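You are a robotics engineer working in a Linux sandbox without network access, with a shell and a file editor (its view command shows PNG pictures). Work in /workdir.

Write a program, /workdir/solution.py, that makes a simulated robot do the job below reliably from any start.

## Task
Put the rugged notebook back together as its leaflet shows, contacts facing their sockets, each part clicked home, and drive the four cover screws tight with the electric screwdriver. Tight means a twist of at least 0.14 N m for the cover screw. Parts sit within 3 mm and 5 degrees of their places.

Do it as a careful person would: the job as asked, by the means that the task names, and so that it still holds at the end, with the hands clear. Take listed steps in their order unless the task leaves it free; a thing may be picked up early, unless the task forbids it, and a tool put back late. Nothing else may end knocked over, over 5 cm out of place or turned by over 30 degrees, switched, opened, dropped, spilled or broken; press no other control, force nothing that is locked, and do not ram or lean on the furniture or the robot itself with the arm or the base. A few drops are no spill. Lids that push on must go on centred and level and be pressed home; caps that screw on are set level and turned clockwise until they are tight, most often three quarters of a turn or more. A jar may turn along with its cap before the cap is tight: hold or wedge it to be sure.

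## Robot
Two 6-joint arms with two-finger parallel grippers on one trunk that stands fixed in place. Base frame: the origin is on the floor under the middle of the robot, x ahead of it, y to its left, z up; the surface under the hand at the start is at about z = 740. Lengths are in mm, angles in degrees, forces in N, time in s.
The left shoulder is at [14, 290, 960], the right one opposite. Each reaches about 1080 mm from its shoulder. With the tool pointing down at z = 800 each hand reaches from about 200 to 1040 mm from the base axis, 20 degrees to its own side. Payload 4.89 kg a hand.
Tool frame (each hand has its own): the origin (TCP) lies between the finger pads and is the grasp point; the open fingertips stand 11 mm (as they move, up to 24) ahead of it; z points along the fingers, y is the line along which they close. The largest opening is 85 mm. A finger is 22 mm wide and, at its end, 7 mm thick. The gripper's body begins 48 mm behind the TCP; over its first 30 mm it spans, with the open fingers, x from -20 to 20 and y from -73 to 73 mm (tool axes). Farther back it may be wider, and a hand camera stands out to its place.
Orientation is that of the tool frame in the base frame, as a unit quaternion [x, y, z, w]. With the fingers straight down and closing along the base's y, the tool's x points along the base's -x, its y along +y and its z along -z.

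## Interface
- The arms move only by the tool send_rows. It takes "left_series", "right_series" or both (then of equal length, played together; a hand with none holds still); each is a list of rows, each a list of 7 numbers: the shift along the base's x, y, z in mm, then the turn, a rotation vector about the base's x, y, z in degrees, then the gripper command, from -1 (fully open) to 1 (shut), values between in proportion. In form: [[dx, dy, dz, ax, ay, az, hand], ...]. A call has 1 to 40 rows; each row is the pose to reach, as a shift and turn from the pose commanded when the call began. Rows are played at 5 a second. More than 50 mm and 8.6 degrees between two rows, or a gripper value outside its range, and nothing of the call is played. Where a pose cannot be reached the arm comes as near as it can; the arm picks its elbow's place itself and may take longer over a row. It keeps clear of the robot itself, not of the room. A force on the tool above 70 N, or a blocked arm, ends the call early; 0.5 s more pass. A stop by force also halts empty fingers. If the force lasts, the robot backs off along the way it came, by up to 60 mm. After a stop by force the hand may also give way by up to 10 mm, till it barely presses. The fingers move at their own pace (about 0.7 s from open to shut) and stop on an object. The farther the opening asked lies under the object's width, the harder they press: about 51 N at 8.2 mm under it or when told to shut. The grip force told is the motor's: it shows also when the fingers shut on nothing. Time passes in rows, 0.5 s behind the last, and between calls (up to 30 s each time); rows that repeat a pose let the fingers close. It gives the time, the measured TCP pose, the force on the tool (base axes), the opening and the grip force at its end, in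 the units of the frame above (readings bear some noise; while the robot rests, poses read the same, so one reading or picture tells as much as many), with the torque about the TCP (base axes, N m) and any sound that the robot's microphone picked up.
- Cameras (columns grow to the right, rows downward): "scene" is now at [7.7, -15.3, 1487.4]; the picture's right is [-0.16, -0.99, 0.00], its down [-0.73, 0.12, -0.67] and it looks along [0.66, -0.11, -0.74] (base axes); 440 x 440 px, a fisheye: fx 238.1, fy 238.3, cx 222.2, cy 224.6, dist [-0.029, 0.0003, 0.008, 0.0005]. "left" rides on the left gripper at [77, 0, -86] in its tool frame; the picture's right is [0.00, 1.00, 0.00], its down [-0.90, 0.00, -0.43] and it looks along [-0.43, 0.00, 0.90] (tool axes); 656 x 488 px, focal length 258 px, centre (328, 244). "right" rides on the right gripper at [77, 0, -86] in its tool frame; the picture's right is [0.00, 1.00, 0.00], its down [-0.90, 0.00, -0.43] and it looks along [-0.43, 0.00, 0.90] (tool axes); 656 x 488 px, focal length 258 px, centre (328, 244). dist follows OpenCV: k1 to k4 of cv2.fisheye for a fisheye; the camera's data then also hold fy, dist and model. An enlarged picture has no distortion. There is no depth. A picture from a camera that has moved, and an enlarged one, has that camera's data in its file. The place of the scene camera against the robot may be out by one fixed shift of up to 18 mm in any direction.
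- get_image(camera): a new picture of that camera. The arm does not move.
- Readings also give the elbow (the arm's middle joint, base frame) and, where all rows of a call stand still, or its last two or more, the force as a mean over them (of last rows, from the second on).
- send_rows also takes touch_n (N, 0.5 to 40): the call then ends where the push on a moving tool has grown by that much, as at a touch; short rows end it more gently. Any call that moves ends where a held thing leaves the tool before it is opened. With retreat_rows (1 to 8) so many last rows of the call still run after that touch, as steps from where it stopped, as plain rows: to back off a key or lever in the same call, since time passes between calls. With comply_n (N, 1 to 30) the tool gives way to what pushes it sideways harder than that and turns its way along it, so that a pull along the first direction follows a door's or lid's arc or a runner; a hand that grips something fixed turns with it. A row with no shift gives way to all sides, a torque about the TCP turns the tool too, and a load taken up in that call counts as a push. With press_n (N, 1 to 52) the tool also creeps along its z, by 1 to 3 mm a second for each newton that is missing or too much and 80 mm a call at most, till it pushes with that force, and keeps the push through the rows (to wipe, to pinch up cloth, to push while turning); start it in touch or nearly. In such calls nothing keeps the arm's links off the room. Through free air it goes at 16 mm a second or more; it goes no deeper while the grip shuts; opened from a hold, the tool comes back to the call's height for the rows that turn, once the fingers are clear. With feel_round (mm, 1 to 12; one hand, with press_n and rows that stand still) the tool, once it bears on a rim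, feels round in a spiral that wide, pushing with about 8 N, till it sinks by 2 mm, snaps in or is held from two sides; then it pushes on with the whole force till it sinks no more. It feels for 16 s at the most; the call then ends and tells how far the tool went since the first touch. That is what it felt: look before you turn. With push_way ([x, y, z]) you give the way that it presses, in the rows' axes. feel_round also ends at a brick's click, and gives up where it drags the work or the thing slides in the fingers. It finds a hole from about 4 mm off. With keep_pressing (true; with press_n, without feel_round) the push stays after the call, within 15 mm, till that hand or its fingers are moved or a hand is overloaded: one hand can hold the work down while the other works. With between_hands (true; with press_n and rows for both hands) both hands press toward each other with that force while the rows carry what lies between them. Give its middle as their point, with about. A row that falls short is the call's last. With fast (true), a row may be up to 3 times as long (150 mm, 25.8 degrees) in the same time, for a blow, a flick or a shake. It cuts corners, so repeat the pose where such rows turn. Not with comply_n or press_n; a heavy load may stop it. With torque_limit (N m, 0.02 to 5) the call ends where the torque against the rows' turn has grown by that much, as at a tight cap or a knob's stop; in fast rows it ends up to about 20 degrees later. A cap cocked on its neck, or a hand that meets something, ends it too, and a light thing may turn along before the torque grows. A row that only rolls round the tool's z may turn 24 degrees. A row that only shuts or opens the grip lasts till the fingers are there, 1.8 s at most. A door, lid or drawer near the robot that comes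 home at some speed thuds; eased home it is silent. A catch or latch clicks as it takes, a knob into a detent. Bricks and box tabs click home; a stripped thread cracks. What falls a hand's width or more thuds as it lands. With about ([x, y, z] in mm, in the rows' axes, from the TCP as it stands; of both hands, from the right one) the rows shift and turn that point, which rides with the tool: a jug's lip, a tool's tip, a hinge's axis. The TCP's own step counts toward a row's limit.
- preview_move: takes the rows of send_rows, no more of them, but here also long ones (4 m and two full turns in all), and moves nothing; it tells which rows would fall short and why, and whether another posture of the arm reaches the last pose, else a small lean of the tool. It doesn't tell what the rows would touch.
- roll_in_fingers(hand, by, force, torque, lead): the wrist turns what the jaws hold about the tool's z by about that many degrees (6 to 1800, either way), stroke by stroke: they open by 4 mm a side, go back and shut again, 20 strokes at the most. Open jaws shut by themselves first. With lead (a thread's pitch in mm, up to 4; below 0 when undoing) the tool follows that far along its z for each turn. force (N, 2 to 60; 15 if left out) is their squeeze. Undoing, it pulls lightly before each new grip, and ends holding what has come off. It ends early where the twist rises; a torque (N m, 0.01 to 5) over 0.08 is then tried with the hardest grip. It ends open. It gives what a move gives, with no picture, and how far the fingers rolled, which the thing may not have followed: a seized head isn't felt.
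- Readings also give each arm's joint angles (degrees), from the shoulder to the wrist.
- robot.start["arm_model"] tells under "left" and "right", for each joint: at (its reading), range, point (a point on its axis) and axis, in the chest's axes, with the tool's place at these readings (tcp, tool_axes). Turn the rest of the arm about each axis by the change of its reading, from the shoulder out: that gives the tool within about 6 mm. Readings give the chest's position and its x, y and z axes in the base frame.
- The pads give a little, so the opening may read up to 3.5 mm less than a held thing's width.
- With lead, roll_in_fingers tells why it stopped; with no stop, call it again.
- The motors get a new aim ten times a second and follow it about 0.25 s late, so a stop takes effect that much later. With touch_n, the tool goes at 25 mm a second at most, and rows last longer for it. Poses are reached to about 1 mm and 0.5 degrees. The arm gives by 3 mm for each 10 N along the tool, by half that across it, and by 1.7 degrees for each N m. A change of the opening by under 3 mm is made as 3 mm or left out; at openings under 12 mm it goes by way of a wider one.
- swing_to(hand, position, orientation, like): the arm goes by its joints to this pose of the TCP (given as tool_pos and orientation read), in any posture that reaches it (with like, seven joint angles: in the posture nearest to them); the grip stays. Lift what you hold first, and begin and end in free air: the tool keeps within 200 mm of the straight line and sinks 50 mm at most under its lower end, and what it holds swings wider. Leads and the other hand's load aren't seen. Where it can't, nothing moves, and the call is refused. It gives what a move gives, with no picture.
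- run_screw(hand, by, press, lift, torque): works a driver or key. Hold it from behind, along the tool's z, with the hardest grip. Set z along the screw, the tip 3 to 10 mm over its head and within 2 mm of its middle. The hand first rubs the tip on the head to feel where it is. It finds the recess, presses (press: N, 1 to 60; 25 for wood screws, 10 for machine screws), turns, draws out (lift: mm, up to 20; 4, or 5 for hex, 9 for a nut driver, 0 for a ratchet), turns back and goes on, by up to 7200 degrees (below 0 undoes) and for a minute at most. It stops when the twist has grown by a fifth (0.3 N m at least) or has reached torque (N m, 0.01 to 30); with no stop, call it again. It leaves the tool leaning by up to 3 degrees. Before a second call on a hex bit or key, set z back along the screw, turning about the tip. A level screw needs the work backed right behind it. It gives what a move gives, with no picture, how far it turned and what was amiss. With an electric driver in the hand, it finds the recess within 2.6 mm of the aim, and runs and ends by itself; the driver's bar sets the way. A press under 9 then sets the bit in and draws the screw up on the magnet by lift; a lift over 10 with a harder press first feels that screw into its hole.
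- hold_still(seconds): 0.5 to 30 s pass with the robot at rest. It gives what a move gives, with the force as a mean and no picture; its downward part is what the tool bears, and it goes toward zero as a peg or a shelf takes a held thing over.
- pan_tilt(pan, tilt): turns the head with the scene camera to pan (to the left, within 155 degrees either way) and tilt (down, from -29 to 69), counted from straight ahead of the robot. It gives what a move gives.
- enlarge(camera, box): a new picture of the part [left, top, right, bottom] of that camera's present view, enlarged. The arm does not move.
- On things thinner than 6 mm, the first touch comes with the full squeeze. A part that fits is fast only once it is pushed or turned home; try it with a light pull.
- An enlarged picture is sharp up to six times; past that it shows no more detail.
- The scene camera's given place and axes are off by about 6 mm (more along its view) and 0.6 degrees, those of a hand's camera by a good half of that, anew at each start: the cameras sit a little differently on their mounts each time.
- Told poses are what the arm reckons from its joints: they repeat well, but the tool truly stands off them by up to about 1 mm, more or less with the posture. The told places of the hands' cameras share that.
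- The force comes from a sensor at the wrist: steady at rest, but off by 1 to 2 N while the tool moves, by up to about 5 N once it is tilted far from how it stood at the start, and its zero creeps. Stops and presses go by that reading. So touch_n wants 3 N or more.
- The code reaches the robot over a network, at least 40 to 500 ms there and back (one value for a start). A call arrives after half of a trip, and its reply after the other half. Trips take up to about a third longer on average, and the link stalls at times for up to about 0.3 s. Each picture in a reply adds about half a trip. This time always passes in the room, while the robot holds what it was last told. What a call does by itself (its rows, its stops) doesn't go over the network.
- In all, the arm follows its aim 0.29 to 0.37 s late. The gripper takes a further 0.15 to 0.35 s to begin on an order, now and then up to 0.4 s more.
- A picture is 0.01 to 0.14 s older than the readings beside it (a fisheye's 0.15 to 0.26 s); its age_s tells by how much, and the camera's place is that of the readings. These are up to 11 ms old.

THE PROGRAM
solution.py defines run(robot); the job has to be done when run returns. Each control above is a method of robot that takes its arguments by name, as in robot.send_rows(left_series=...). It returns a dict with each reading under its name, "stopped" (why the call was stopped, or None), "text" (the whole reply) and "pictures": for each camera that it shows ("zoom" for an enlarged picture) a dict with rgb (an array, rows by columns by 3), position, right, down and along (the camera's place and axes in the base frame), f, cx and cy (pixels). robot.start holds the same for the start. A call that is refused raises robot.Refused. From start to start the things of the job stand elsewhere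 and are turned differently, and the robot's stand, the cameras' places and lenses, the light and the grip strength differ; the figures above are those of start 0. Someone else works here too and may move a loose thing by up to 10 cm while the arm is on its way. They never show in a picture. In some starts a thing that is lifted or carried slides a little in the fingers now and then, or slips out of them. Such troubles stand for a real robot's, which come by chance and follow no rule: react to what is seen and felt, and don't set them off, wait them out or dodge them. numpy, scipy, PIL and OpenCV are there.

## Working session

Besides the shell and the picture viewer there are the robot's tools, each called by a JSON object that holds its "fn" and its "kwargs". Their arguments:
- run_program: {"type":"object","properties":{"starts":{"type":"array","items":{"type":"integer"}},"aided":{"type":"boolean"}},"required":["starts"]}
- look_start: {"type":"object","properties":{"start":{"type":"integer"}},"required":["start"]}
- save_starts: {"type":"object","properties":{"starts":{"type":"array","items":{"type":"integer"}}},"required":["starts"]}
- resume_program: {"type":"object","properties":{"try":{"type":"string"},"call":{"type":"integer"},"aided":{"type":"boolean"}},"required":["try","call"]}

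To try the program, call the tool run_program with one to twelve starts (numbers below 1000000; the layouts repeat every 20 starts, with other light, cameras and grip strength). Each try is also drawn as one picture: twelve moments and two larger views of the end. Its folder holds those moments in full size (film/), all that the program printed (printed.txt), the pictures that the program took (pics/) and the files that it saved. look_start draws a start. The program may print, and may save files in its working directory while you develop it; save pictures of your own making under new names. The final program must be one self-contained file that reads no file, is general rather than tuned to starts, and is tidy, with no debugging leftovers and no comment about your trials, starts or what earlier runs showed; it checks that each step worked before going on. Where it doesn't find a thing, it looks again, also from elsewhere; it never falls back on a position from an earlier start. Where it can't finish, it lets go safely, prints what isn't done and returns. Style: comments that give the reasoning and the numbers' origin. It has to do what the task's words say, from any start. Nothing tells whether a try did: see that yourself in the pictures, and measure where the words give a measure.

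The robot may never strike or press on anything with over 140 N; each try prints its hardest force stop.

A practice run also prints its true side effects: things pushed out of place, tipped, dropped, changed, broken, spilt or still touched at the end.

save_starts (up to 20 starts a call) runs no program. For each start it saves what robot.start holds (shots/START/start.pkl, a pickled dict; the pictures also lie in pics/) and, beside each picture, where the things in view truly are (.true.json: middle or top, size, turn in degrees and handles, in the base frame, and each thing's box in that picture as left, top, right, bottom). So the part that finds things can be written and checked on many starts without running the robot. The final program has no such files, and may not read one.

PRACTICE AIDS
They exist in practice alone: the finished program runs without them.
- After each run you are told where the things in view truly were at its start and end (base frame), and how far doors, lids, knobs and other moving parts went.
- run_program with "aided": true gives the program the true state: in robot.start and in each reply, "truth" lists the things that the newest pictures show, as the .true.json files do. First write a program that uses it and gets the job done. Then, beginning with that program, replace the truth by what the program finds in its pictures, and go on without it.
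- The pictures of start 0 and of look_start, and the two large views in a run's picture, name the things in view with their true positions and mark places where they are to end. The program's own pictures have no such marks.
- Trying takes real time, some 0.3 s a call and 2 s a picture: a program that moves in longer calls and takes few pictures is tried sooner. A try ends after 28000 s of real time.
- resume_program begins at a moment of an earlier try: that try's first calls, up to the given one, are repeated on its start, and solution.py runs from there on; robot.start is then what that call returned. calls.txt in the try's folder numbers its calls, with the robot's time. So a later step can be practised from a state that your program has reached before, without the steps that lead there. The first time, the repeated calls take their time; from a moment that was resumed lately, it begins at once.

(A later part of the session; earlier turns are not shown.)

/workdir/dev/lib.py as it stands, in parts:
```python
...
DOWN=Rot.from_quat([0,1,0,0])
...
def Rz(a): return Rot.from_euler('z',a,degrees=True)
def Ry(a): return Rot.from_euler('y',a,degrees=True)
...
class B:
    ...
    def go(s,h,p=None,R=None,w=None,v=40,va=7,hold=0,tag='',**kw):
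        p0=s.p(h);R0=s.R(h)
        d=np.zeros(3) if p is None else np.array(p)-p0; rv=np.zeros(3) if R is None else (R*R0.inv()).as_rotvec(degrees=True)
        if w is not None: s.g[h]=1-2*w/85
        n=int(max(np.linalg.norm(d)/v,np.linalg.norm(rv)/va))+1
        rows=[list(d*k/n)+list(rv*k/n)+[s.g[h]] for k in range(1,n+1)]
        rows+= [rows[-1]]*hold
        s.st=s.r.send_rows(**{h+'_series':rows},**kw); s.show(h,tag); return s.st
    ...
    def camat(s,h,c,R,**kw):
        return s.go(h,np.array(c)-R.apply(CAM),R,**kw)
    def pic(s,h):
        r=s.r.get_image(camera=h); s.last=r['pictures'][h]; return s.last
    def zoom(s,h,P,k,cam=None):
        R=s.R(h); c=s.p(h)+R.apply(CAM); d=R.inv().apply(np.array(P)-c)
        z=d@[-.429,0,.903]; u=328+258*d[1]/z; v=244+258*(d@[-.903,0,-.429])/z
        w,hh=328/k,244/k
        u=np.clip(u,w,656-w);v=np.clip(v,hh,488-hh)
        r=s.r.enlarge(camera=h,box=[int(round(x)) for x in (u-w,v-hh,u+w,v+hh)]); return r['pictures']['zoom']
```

View /tmp/a.png

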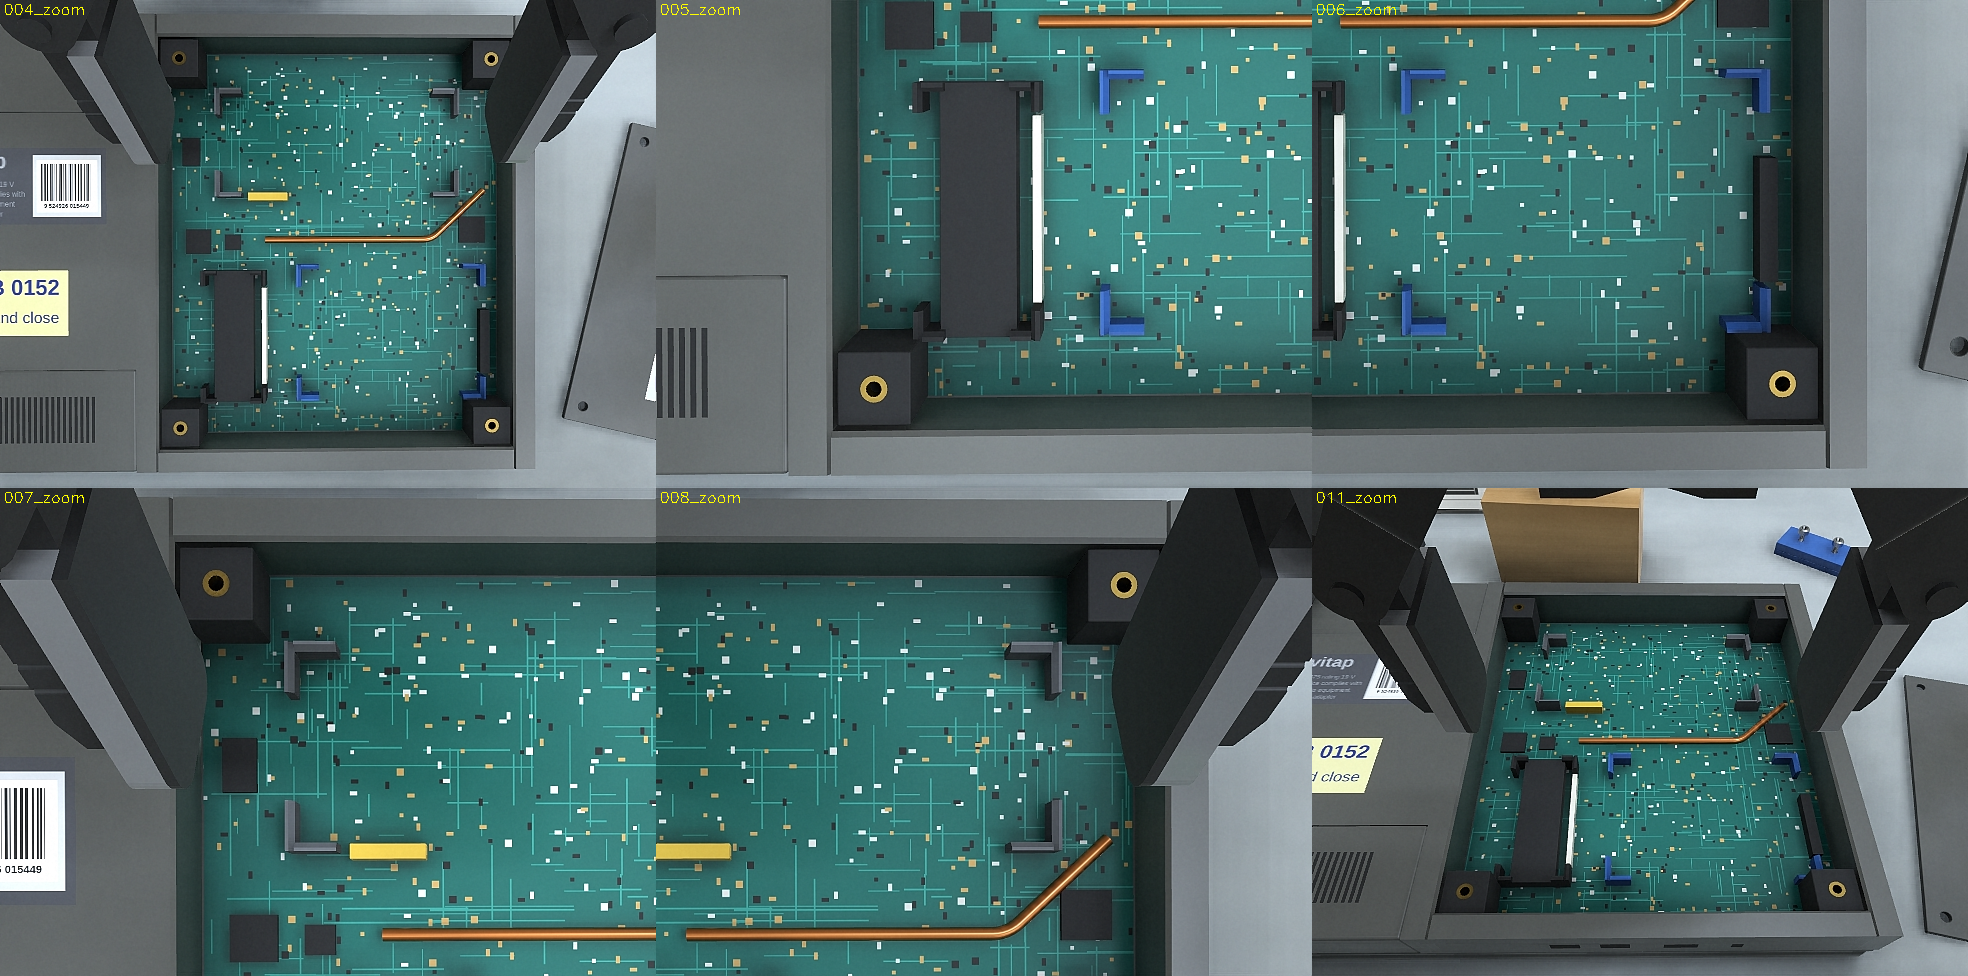

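View /tmp/b.png

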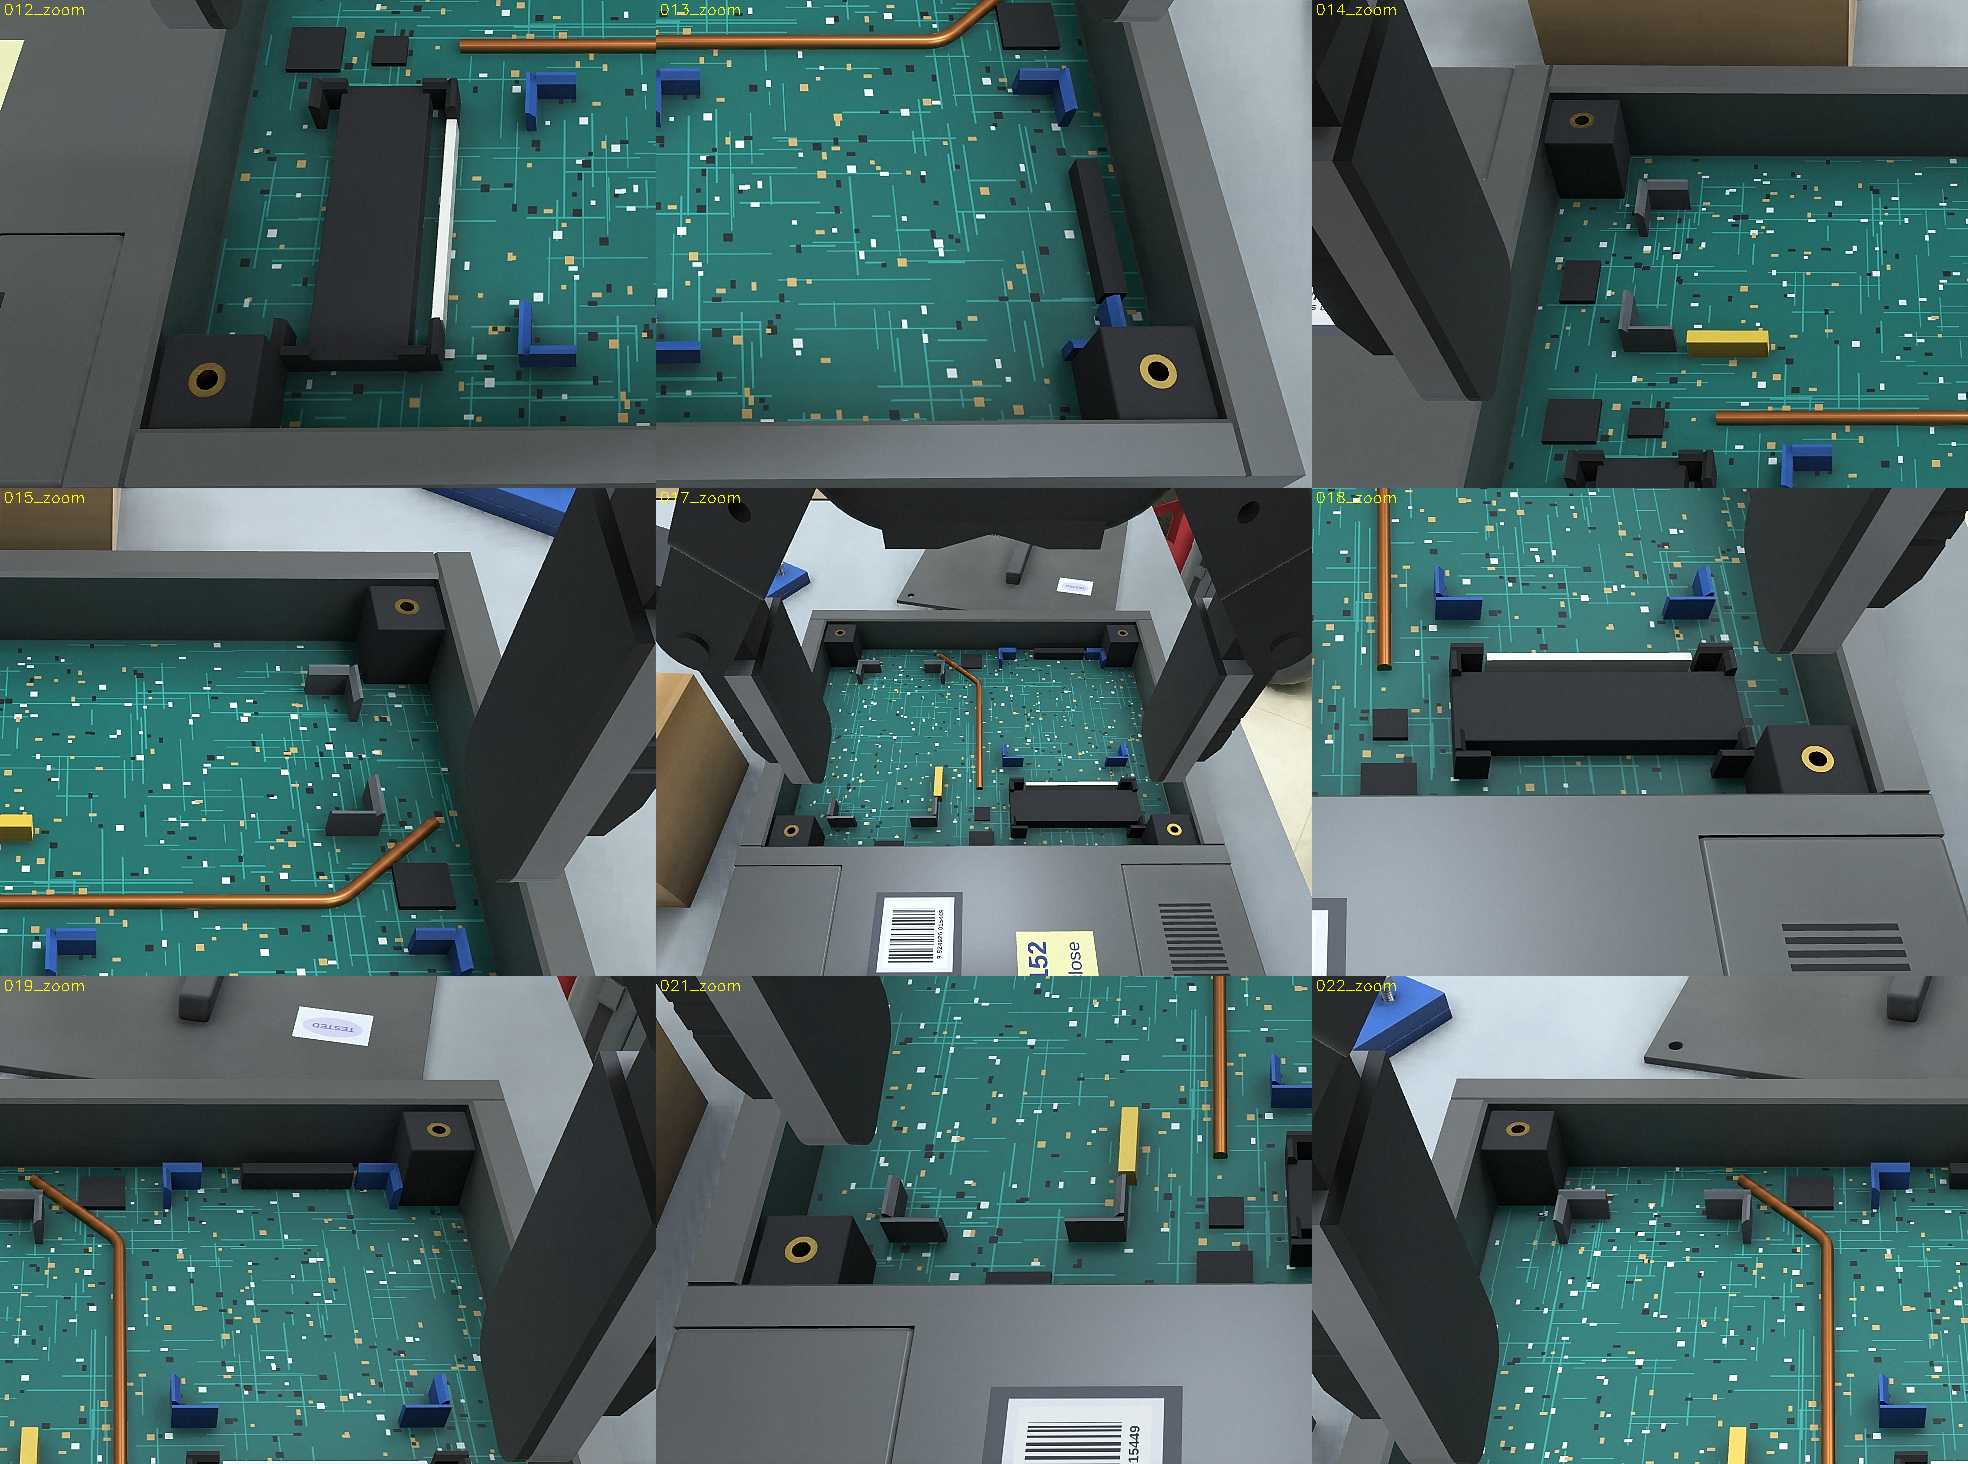

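View /tmp/c.png

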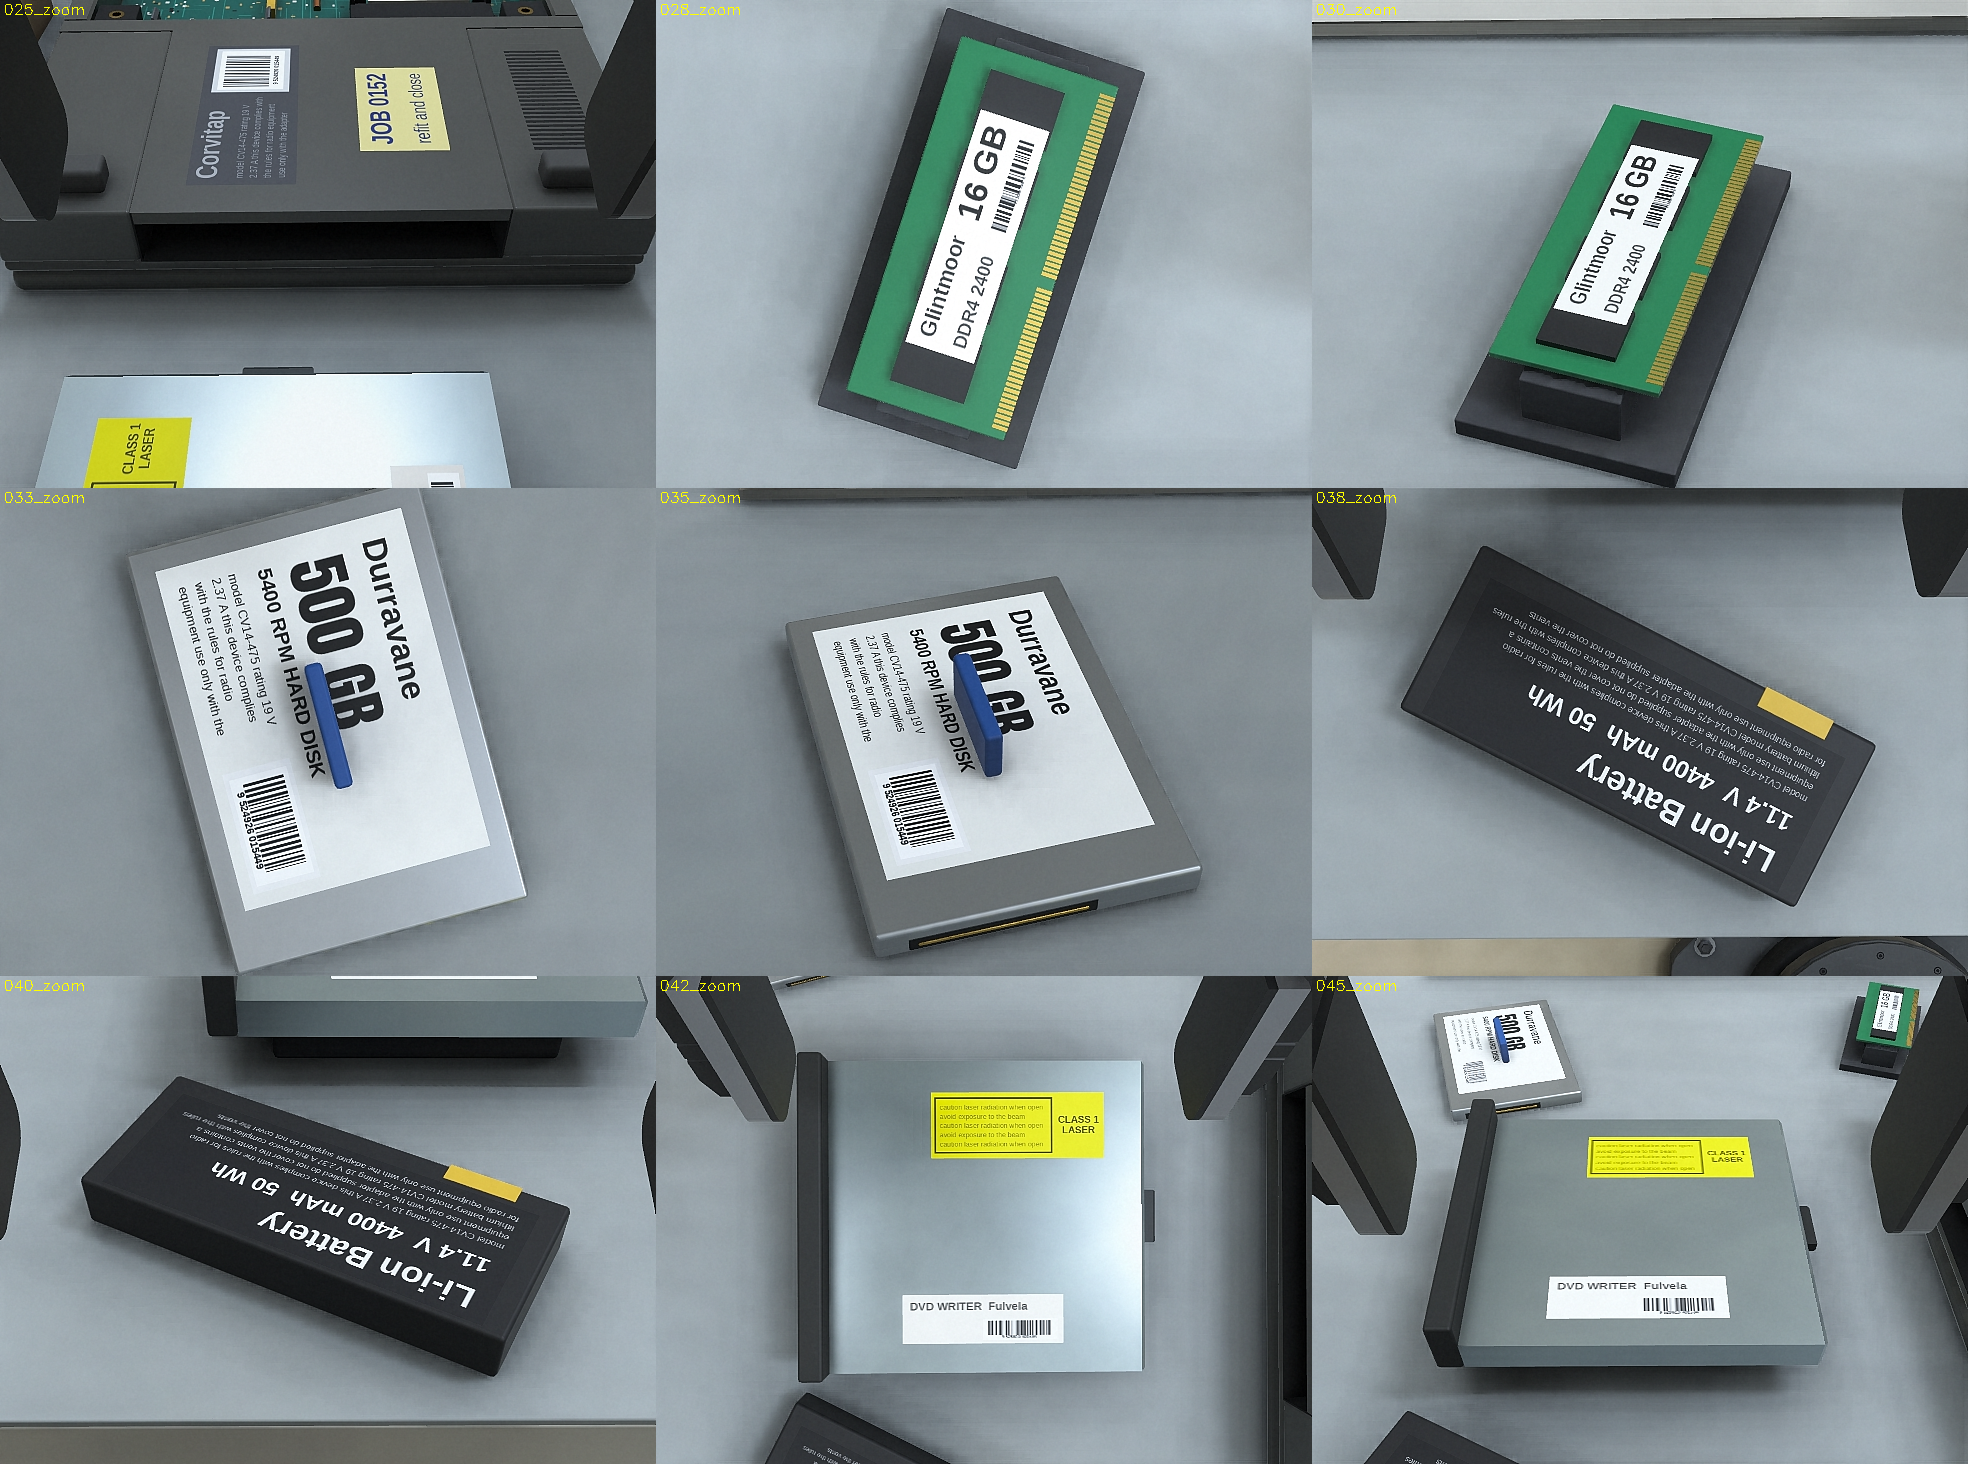

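```bash
cd /workdir; cat > dev/cam.py <<'E'
import numpy as np, cv2, json, glob, os
from scipy.spatial.transform import Rotation as Rot
from scipy.optimize import least_squares
class V:
    def __init__(s,d,rgb,cal=None,name=''):
        s.d=d; s.rgb=rgb; s.name=name
        A=np.array([d['right'],d['down'],d['along']],float); U,_,W=np.linalg.svd(A); s.R0=U@W; s.c0=np.array(d['position'],float)
        s.set(np.zeros(7) if cal is None else cal)
    def set(s,cal):
        s.c=s.c0+s.R0.T@cal[:3]; s.R=Rot.from_rotvec(np.radians(cal[3:6])).as_matrix()@s.R0
        s.f=s.d['f']*(1+(cal[6] if len(cal)>6 else 0)/100); s.cx=s.d['cx']-.5; s.cy=s.d['cy']-.5
        return s
    def proj(s,P):
        q=(np.asarray(P,float)-s.c)@s.R.T
        return np.stack([s.cx+s.f*q[...,0]/q[...,2],s.cy+s.f*q[...,1]/q[...,2]],-1)
    def ray(s,uv):
        uv=np.asarray(uv,float)
        return np.stack([(uv[...,0]-s.cx)/s.f,(uv[...,1]-s.cy)/s.f,np.ones(uv.shape[:-1])],-1)@s.R
    def onz(s,uv,z):
        r=s.ray(uv); return s.c+r*((z-s.c[2])/r[...,2])[...,None]
    def plane(s,o,eu,ev,nu,nv):
        U,W=np.meshgrid(np.arange(nu),np.arange(nv))
        uv=s.proj(np.asarray(o,float)+U[...,None]*np.asarray(eu,float)+W[...,None]*np.asarray(ev,float)).astype(np.float32)
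        return cv2.remap(s.rgb,uv[...,0],uv[...,1],cv2.INTER_CUBIC)
def load(f,cal=None):
    return V(json.load(open(f[:-4]+'.json')),cv2.imread(f)[...,::-1].copy(),cal,os.path.basename(f)[:-4])
def tri(vs,uvs):
    A=np.zeros((3,3));b=np.zeros(3)
    for v,uv in zip(vs,uvs):
        r=v.ray(uv);r/=np.linalg.norm(r);M=np.eye(3)-np.outer(r,r);A+=M;b+=M@v.c
    return np.linalg.solve(A,b)
def gridview(v,o,ex,ey,xr,yr,s,step=10,gamma=1.):
    """picture with +ex up and +ey left, ticks in mm"""
    o=np.asarray(o,float);ex=np.asarray(ex,float);ey=np.asarray(ey,float)
    im=v.plane(o+xr[1]*ex+yr[1]*ey,-ey/s,-ex/s,int((yr[1]-yr[0])*s),int((xr[1]-xr[0])*s))[...,::-1].copy()
    im=(255*(im/255.)**gamma).astype(np.uint8)
    ov=im.copy()
    for x in range(int(np.ceil(xr[0]/step)*step),int(xr[1])+1,step):
        r=int(round((xr[1]-x)*s)); cv2.line(ov,(0,r),(im.shape[1],r),(255,0,255),1); cv2.putText(im,str(x),(0,r-2),0,0.4,(0,255,255),1);cv2.putText(ov,str(x),(0,r-2),0,0.4,(0,255,255),1)
    for y in range(int(np.ceil(yr[0]/step)*step),int(yr[1])+1,step):
        c=int(round((yr[1]-y)*s)); cv2.line(ov,(c,0),(c,im.shape[0]),(255,0,255),1); cv2.putText(im,str(y),(c+2,10),0,0.4,(0,255,255),1);cv2.putText(ov,str(y),(c+2,10),0,0.4,(0,255,255),1)
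    return cv2.addWeighted(im,0.65,ov,0.35,0)
E
cat > dev/ba.py <<'E'
import sys; sys.path.insert(0,'/workdir/dev')
from cam import *
d='runs/005_start3/pics/'
vs=[load(d+f'{k:03d}_zoom.png') for k in (4,5,6,7,8,11,12,13,14,15,17,18,19,21,22,25,28,30,33,35,38,40,42,45)]
sift=cv2.SIFT_create(3000)
F=[]
for v in vs:
    # features in ortho views
    z=765; c=v.onz([328,244],z); s=v.f/np.linalg.norm(c-v.c); n=800
    o=c+np.array([n/2/s,n/2/s,0]); im=v.plane(o,[0,-1/s,0],[-1/s,0,0],n,n)
    k,de=sift.detectAndCompute(cv2.cvtColor(im,cv2.COLOR_RGB2GRAY),None)
    p=np.array([q.pt for q in k])-0.25; P=o+np.c_[-p[:,1]/s,-p[:,0]/s,0*p[:,0]]
    F.append((v.proj(P),de,P))
M=[]
bf=cv2.BFMatcher()
for i in range(len(vs)):
    for j in range(i):
        if np.linalg.norm(vs[i].c0-vs[j].c0)<30 or np.linalg.norm(F[i][2].mean(0)-F[j][2].mean(0))>120: continue
        m=[a for a,b in bf.knnMatch(F[i][1],F[j][1],k=2) if a.distance<.65*b.distance and np.linalg.norm(F[i][2][a.queryIdx]-F[j][2][a.trainIdx])<25]
        if len(m)>15: M.append((i,j,F[i][0][[a.queryIdx for a in m]],F[j][0][[a.trainIdx for a in m]]))
print([(vs[i].name[:3],vs[j].name[:3],len(a)) for i,j,a,b in M])
def res(c):
    for v in vs: v.set(c)
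    r=[]
    for i,j,a,b in M:
        n=np.cross(vs[i].ray(a),vs[j].ray(b)); n/=np.linalg.norm(n,axis=1)[:,None]
        r.append(n@(vs[i].c-vs[j].c))
    return np.concatenate(r+[c*[.02,.02,.02,.2,.2,.2,.1]])
s=least_squares(res,np.zeros(7),loss='cauchy',f_scale=.2)
print(s.x.round(3),np.median(abs(s.fun)))
res(s.x)
for i,j,a,b in M:
    P=np.array([tri([vs[i],vs[j]],[x,y]) for x,y in zip(a,b)])
    n=np.cross(vs[i].ray(a),vs[j].ray(b)); n/=np.linalg.norm(n,axis=1)[:,None]
    print(vs[i].name,vs[j].name,len(a),np.median(P,0).round(2),np.median(n@(vs[i].c-vs[j].c)).round(2))
np.save('/tmp/cal5.npy',s.x)
E
python3 dev/ba.py
```

```text
[('011', '004', 128), ('011', '005', 47), ('011', '006', 65), ('011', '007', 31), ('011', '008', 41), ('012', '004', 39), ('012', '005', 122), ('012', '006', 82), ('012', '007', 22), ('013', '004', 52), ('013', '005', 112), ('013', '006', 173), ('013', '008', 20), ('014', '004', 44), ('014', '007', 140), ('014', '008', 86), ('015', '004', 58), ('015', '006', 22), ('015', '007', 102), ('015', '008', 177), ('017', '004', 80), ('017', '005', 16), ('017', '006', 17), ('017', '007', 32), ('017', '008', 20), ('017', '011', 41), ('017', '014', 20), ('017', '015', 22), ('018', '004', 43), ('018', '005', 105), ('018', '006', 102), ('018', '007', 28), ('018', '008', 19), ('018', '011', 32), ('018', '012', 86), ('018', '013', 88), ('018', '014', 22), ('018', '015', 23), ('019', '004', 80), ('019', '005', 87), ('019', '006', 145), ('019', '007', 21), ('019', '008', 39), ('019', '011', 67), ('019', '012', 56), ('019', '013', 135), ('019', '014', 17), ('019', '015', 47), ('021', '004', 36), ('021', '005', 18), ('021', '007', 132), ('021', '008', 96), ('021', '012', 20), ('021', '014', 109), ('021', '015', 57), ('022', '004', 90), ('022', '005', 26), ('022',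 '006', 57), ('022', '007', 95), ('022', '008', 153), ('022', '011', 40), ('022', '012', 18), ('022', '013', 59), ('022', '014', 63), ('022', '015', 126), ('030', '028', 135), ('035', '033', 240), ('040', '038', 233), ('045', '035', 27), ('045', '042', 21)]
[ 2.45   1.698 -1.32  -0.557  0.669  0.115 -2.426] 0.1106464540955294
011_zoom 004_zoom 128 [ 472.35 -131.39  759.42] -0.05
011_zoom 005_zoom 47 [ 452.1  -128.66  759.26] -0.1
011_zoom 006_zoom 65 [ 449.15 -159.82  759.3 ] -0.11
011_zoom 007_zoom 31 [ 545.54 -104.98  759.45] 0.06
011_zoom 008_zoom 41 [ 548.54 -169.03  759.61] -0.28
012_zoom 004_zoom 39 [ 443.16 -105.79  759.37] -0.02
012_zoom 005_zoom 122 [ 441.96 -118.78  759.3 ] -0.09
012_zoom 006_zoom 82 [ 440.82 -120.87  759.3 ] -0.07
012_zoom 007_zoom 22 [499.21 -91.08 759.26] -0.02
013_zoom 004_zoom 52 [ 451.17 -151.57  759.35] -0.11
013_zoom 005_zoom 112 [ 440.82 -135.81  759.35] -0.1
013_zoom 006_zoom 173 [ 440.92 -162.34  759.33] -0.13
013_zoom 008_zoom 20 [ 500.29 -179.79  759.5 ] -0.19
014_zoom 004_zoom 44 [ 559.08 -102.18  759.74] 0.04
014_zoom 007_zoom 140 [ 553.77 -102.65  759.66] 0.04
014_zoom 008_zoom 86 [ 556.24 -122.49  759.79] -0.04
015_zoom 004_zoom 58 [ 520.35 -161.04  759.62] -0.16
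015_zoom 006_zoom 22 [ 480.04 -168.33  759.35] -0.26
015_zoom 007_zoom 102 [ 547.19 -133.34  759.67] -0.14
015_zoom 008_zoom 177 [ 548.72 -163.77  759.78] -0.22
017_zoom 004_zoom 80 [ 502.01 -125.57  759.64] -0.0
017_zoom 005_zoom 16 [ 442.28 -136.54  759.75] 0.01
017_zoom 006_zoom 17 [ 449.42 -151.46  759.61] -0.05
017_zoom 007_zoom 32 [545.97 -97.93 759.6 ] -0.06
017_zoom 008_zoom 20 [ 542.84 -124.57  759.3 ] 0.02
017_zoom 011_zoom 41 [ 481.1  -114.29  759.48] 0.01
017_zoom 014_zoom 20 [549.67 -82.2  759.73] -0.02
017_zoom 015_zoom 22 [ 540.73 -172.83  759.28] -0.36
018_zoom 004_zoom 43 [ 452.13 -116.    759.7 ] -0.01
018_zoom 005_zoom 105 [ 436.38 -127.54  759.71] 0.02
018_zoom 006_zoom 102 [ 435.84 -134.37  759.66] -0.01
018_zoom 007_zoom 28 [ 501.28 -109.79  759.6 ] -0.04
018_zoom 008_zoom 19 [ 500.31 -111.48  759.44] 0.05
018_zoom 011_zoom 32 [ 459.28 -126.79  759.49] 0.11
018_zoom 012_zoom 86 [ 440.88 -123.73  759.54] 0.16
018_zoom 013_zoom 88 [ 447.62 -133.22  759.47] 0.05
018_zoom 014_zoom 22 [ 494.22 -118.83  759.4 ] -0.04
018_zoom 015_zoom 23 [ 500.29 -114.27  759.45] -0.04
019_zoom 004_zoom 80 [ 461.22 -156.3   759.43] 0.01
019_zoom 005_zoom 87 [ 436.19 -137.22  759.63] 0.02
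019_zoom 006_zoom 145 [ 434.72 -146.9   759.52] 0.0
019_zoom 007_zoom 21 [ 503.26 -134.72  759.37] 0.0
019_zoom 008_zoom 39 [ 506.49 -159.63  759.22] 0.06
019_zoom 011_zoom 67 [ 462.04 -165.78  759.27] -0.04
019_zoom 012_zoom 56 [ 436.06 -122.55  759.48] 0.15
019_zoom 013_zoom 135 [ 447.5  -151.62  759.33] -0.02
019_zoom 014_zoom 17 [ 500.48 -124.84  759.38] -0.04
019_zoom 015_zoom 47 [ 500.48 -168.43  759.23] -0.28
021_zoom 004_zoom 36 [ 542.68 -106.58  759.4 ] -0.0
021_zoom 005_zoom 18 [480.46 -85.32 759.73] 0.01
021_zoom 007_zoom 132 [ 550.52 -115.12  759.37] -0.04
021_zoom 008_zoom 96 [ 556.05 -128.69  759.25] 0.04
021_zoom 012_zoom 20 [ 500.37 -108.42  759.5 ] 0.19
021_zoom 014_zoom 109 [ 556.08 -116.14  759.5 ] -0.21
021_zoom 015_zoom 57 [ 556.13 -136.97  759.39] -0.28
022_zoom 004_zoom 90 [ 515.73 -154.89  759.18] -0.0
022_zoom 005_zoom 26 [ 462.81 -147.82  759.42] -0.01
022_zoom 006_zoom 57 [ 467.24 -168.2   759.25] -0.04
022_zoom 007_zoom 95 [ 550.86 -137.42  759.17] -0.02
022_zoom 008_zoom 153 [ 548.16 -150.9   758.96] 0.05
022_zoom 011_zoom 40 [ 511.18 -165.85  759.22] -0.2
022_zoom 012_zoom 18 [ 473.92 -121.97  759.41] 0.11
022_zoom 013_zoom 59 [ 471.07 -163.87  759.25] -0.07
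022_zoom 014_zoom 63 [ 547.81 -131.63  759.33] -0.27
022_zoom 015_zoom 126 [ 547.53 -161.63  759.22] -0.44
030_zoom 028_zoom 135 [684.99  85.11 759.44] 0.62
035_zoom 033_zoom 240 [683.37 315.68 748.66] 0.89
040_zoom 038_zoom 233 [361.42 261.19 758.82] 0.69
045_zoom 035_zoom 27 [680.55 309.61 753.14] 1.03
045_zoom 042_zoom 21 [469.4  229.45 773.68] 0.17
```

```bash
cd /workdir; cat > solution.py <<'E'
import sys,json; sys.path.insert(0,'/workdir/dev')
from lib import *
def run(robot):
    b=B(robot)
    T={t['name']:t for t in robot.start['truth']}
    N=np.array(T['rugged notebook']['centre']); N[2]=0
    C=N+[0,-65,760]
    out=[]
    for h,o,sg in (('left','right',1),('right','left',-1)):
        b.go(o,[500,-sg*500,1100],DOWN)
        for yaw,tilt,dist,look in ((0,25,260,0),(0,0,240,0),(0,0,240,25),(90,0,240,10),(90,25,240,0),(-90,0,240,10),(-90,25,260,0),(0,0,330,0),(45,10,200,0),(-45,10,200,0),(0,-10,250,35)):
            R=Rz(yaw)*Ry(tilt)*DOWN
            dirn=(Rz(yaw)*Ry(-look)).apply([0,0,-1])
            b.go(h,[*b.p(h)[:2],max(b.p(h)[2],900)])
            b.camat(h,C-dirn*dist,R,hold=3)
            z=b.zoom(h,C,dist/150)
            out.append(dict(h=h,z=z,st={k:v for k,v in b.st.items() if k!='pictures'}))
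            if yaw==0 and look==0 and dist<300: out[-1]['full']=b.pic(h)
        b.go(h,[*b.p(h)[:2],1050],DOWN)
    pickle.dump((N,out),open('cal.pkl','wb'))
E
```

```text
(no output)
```

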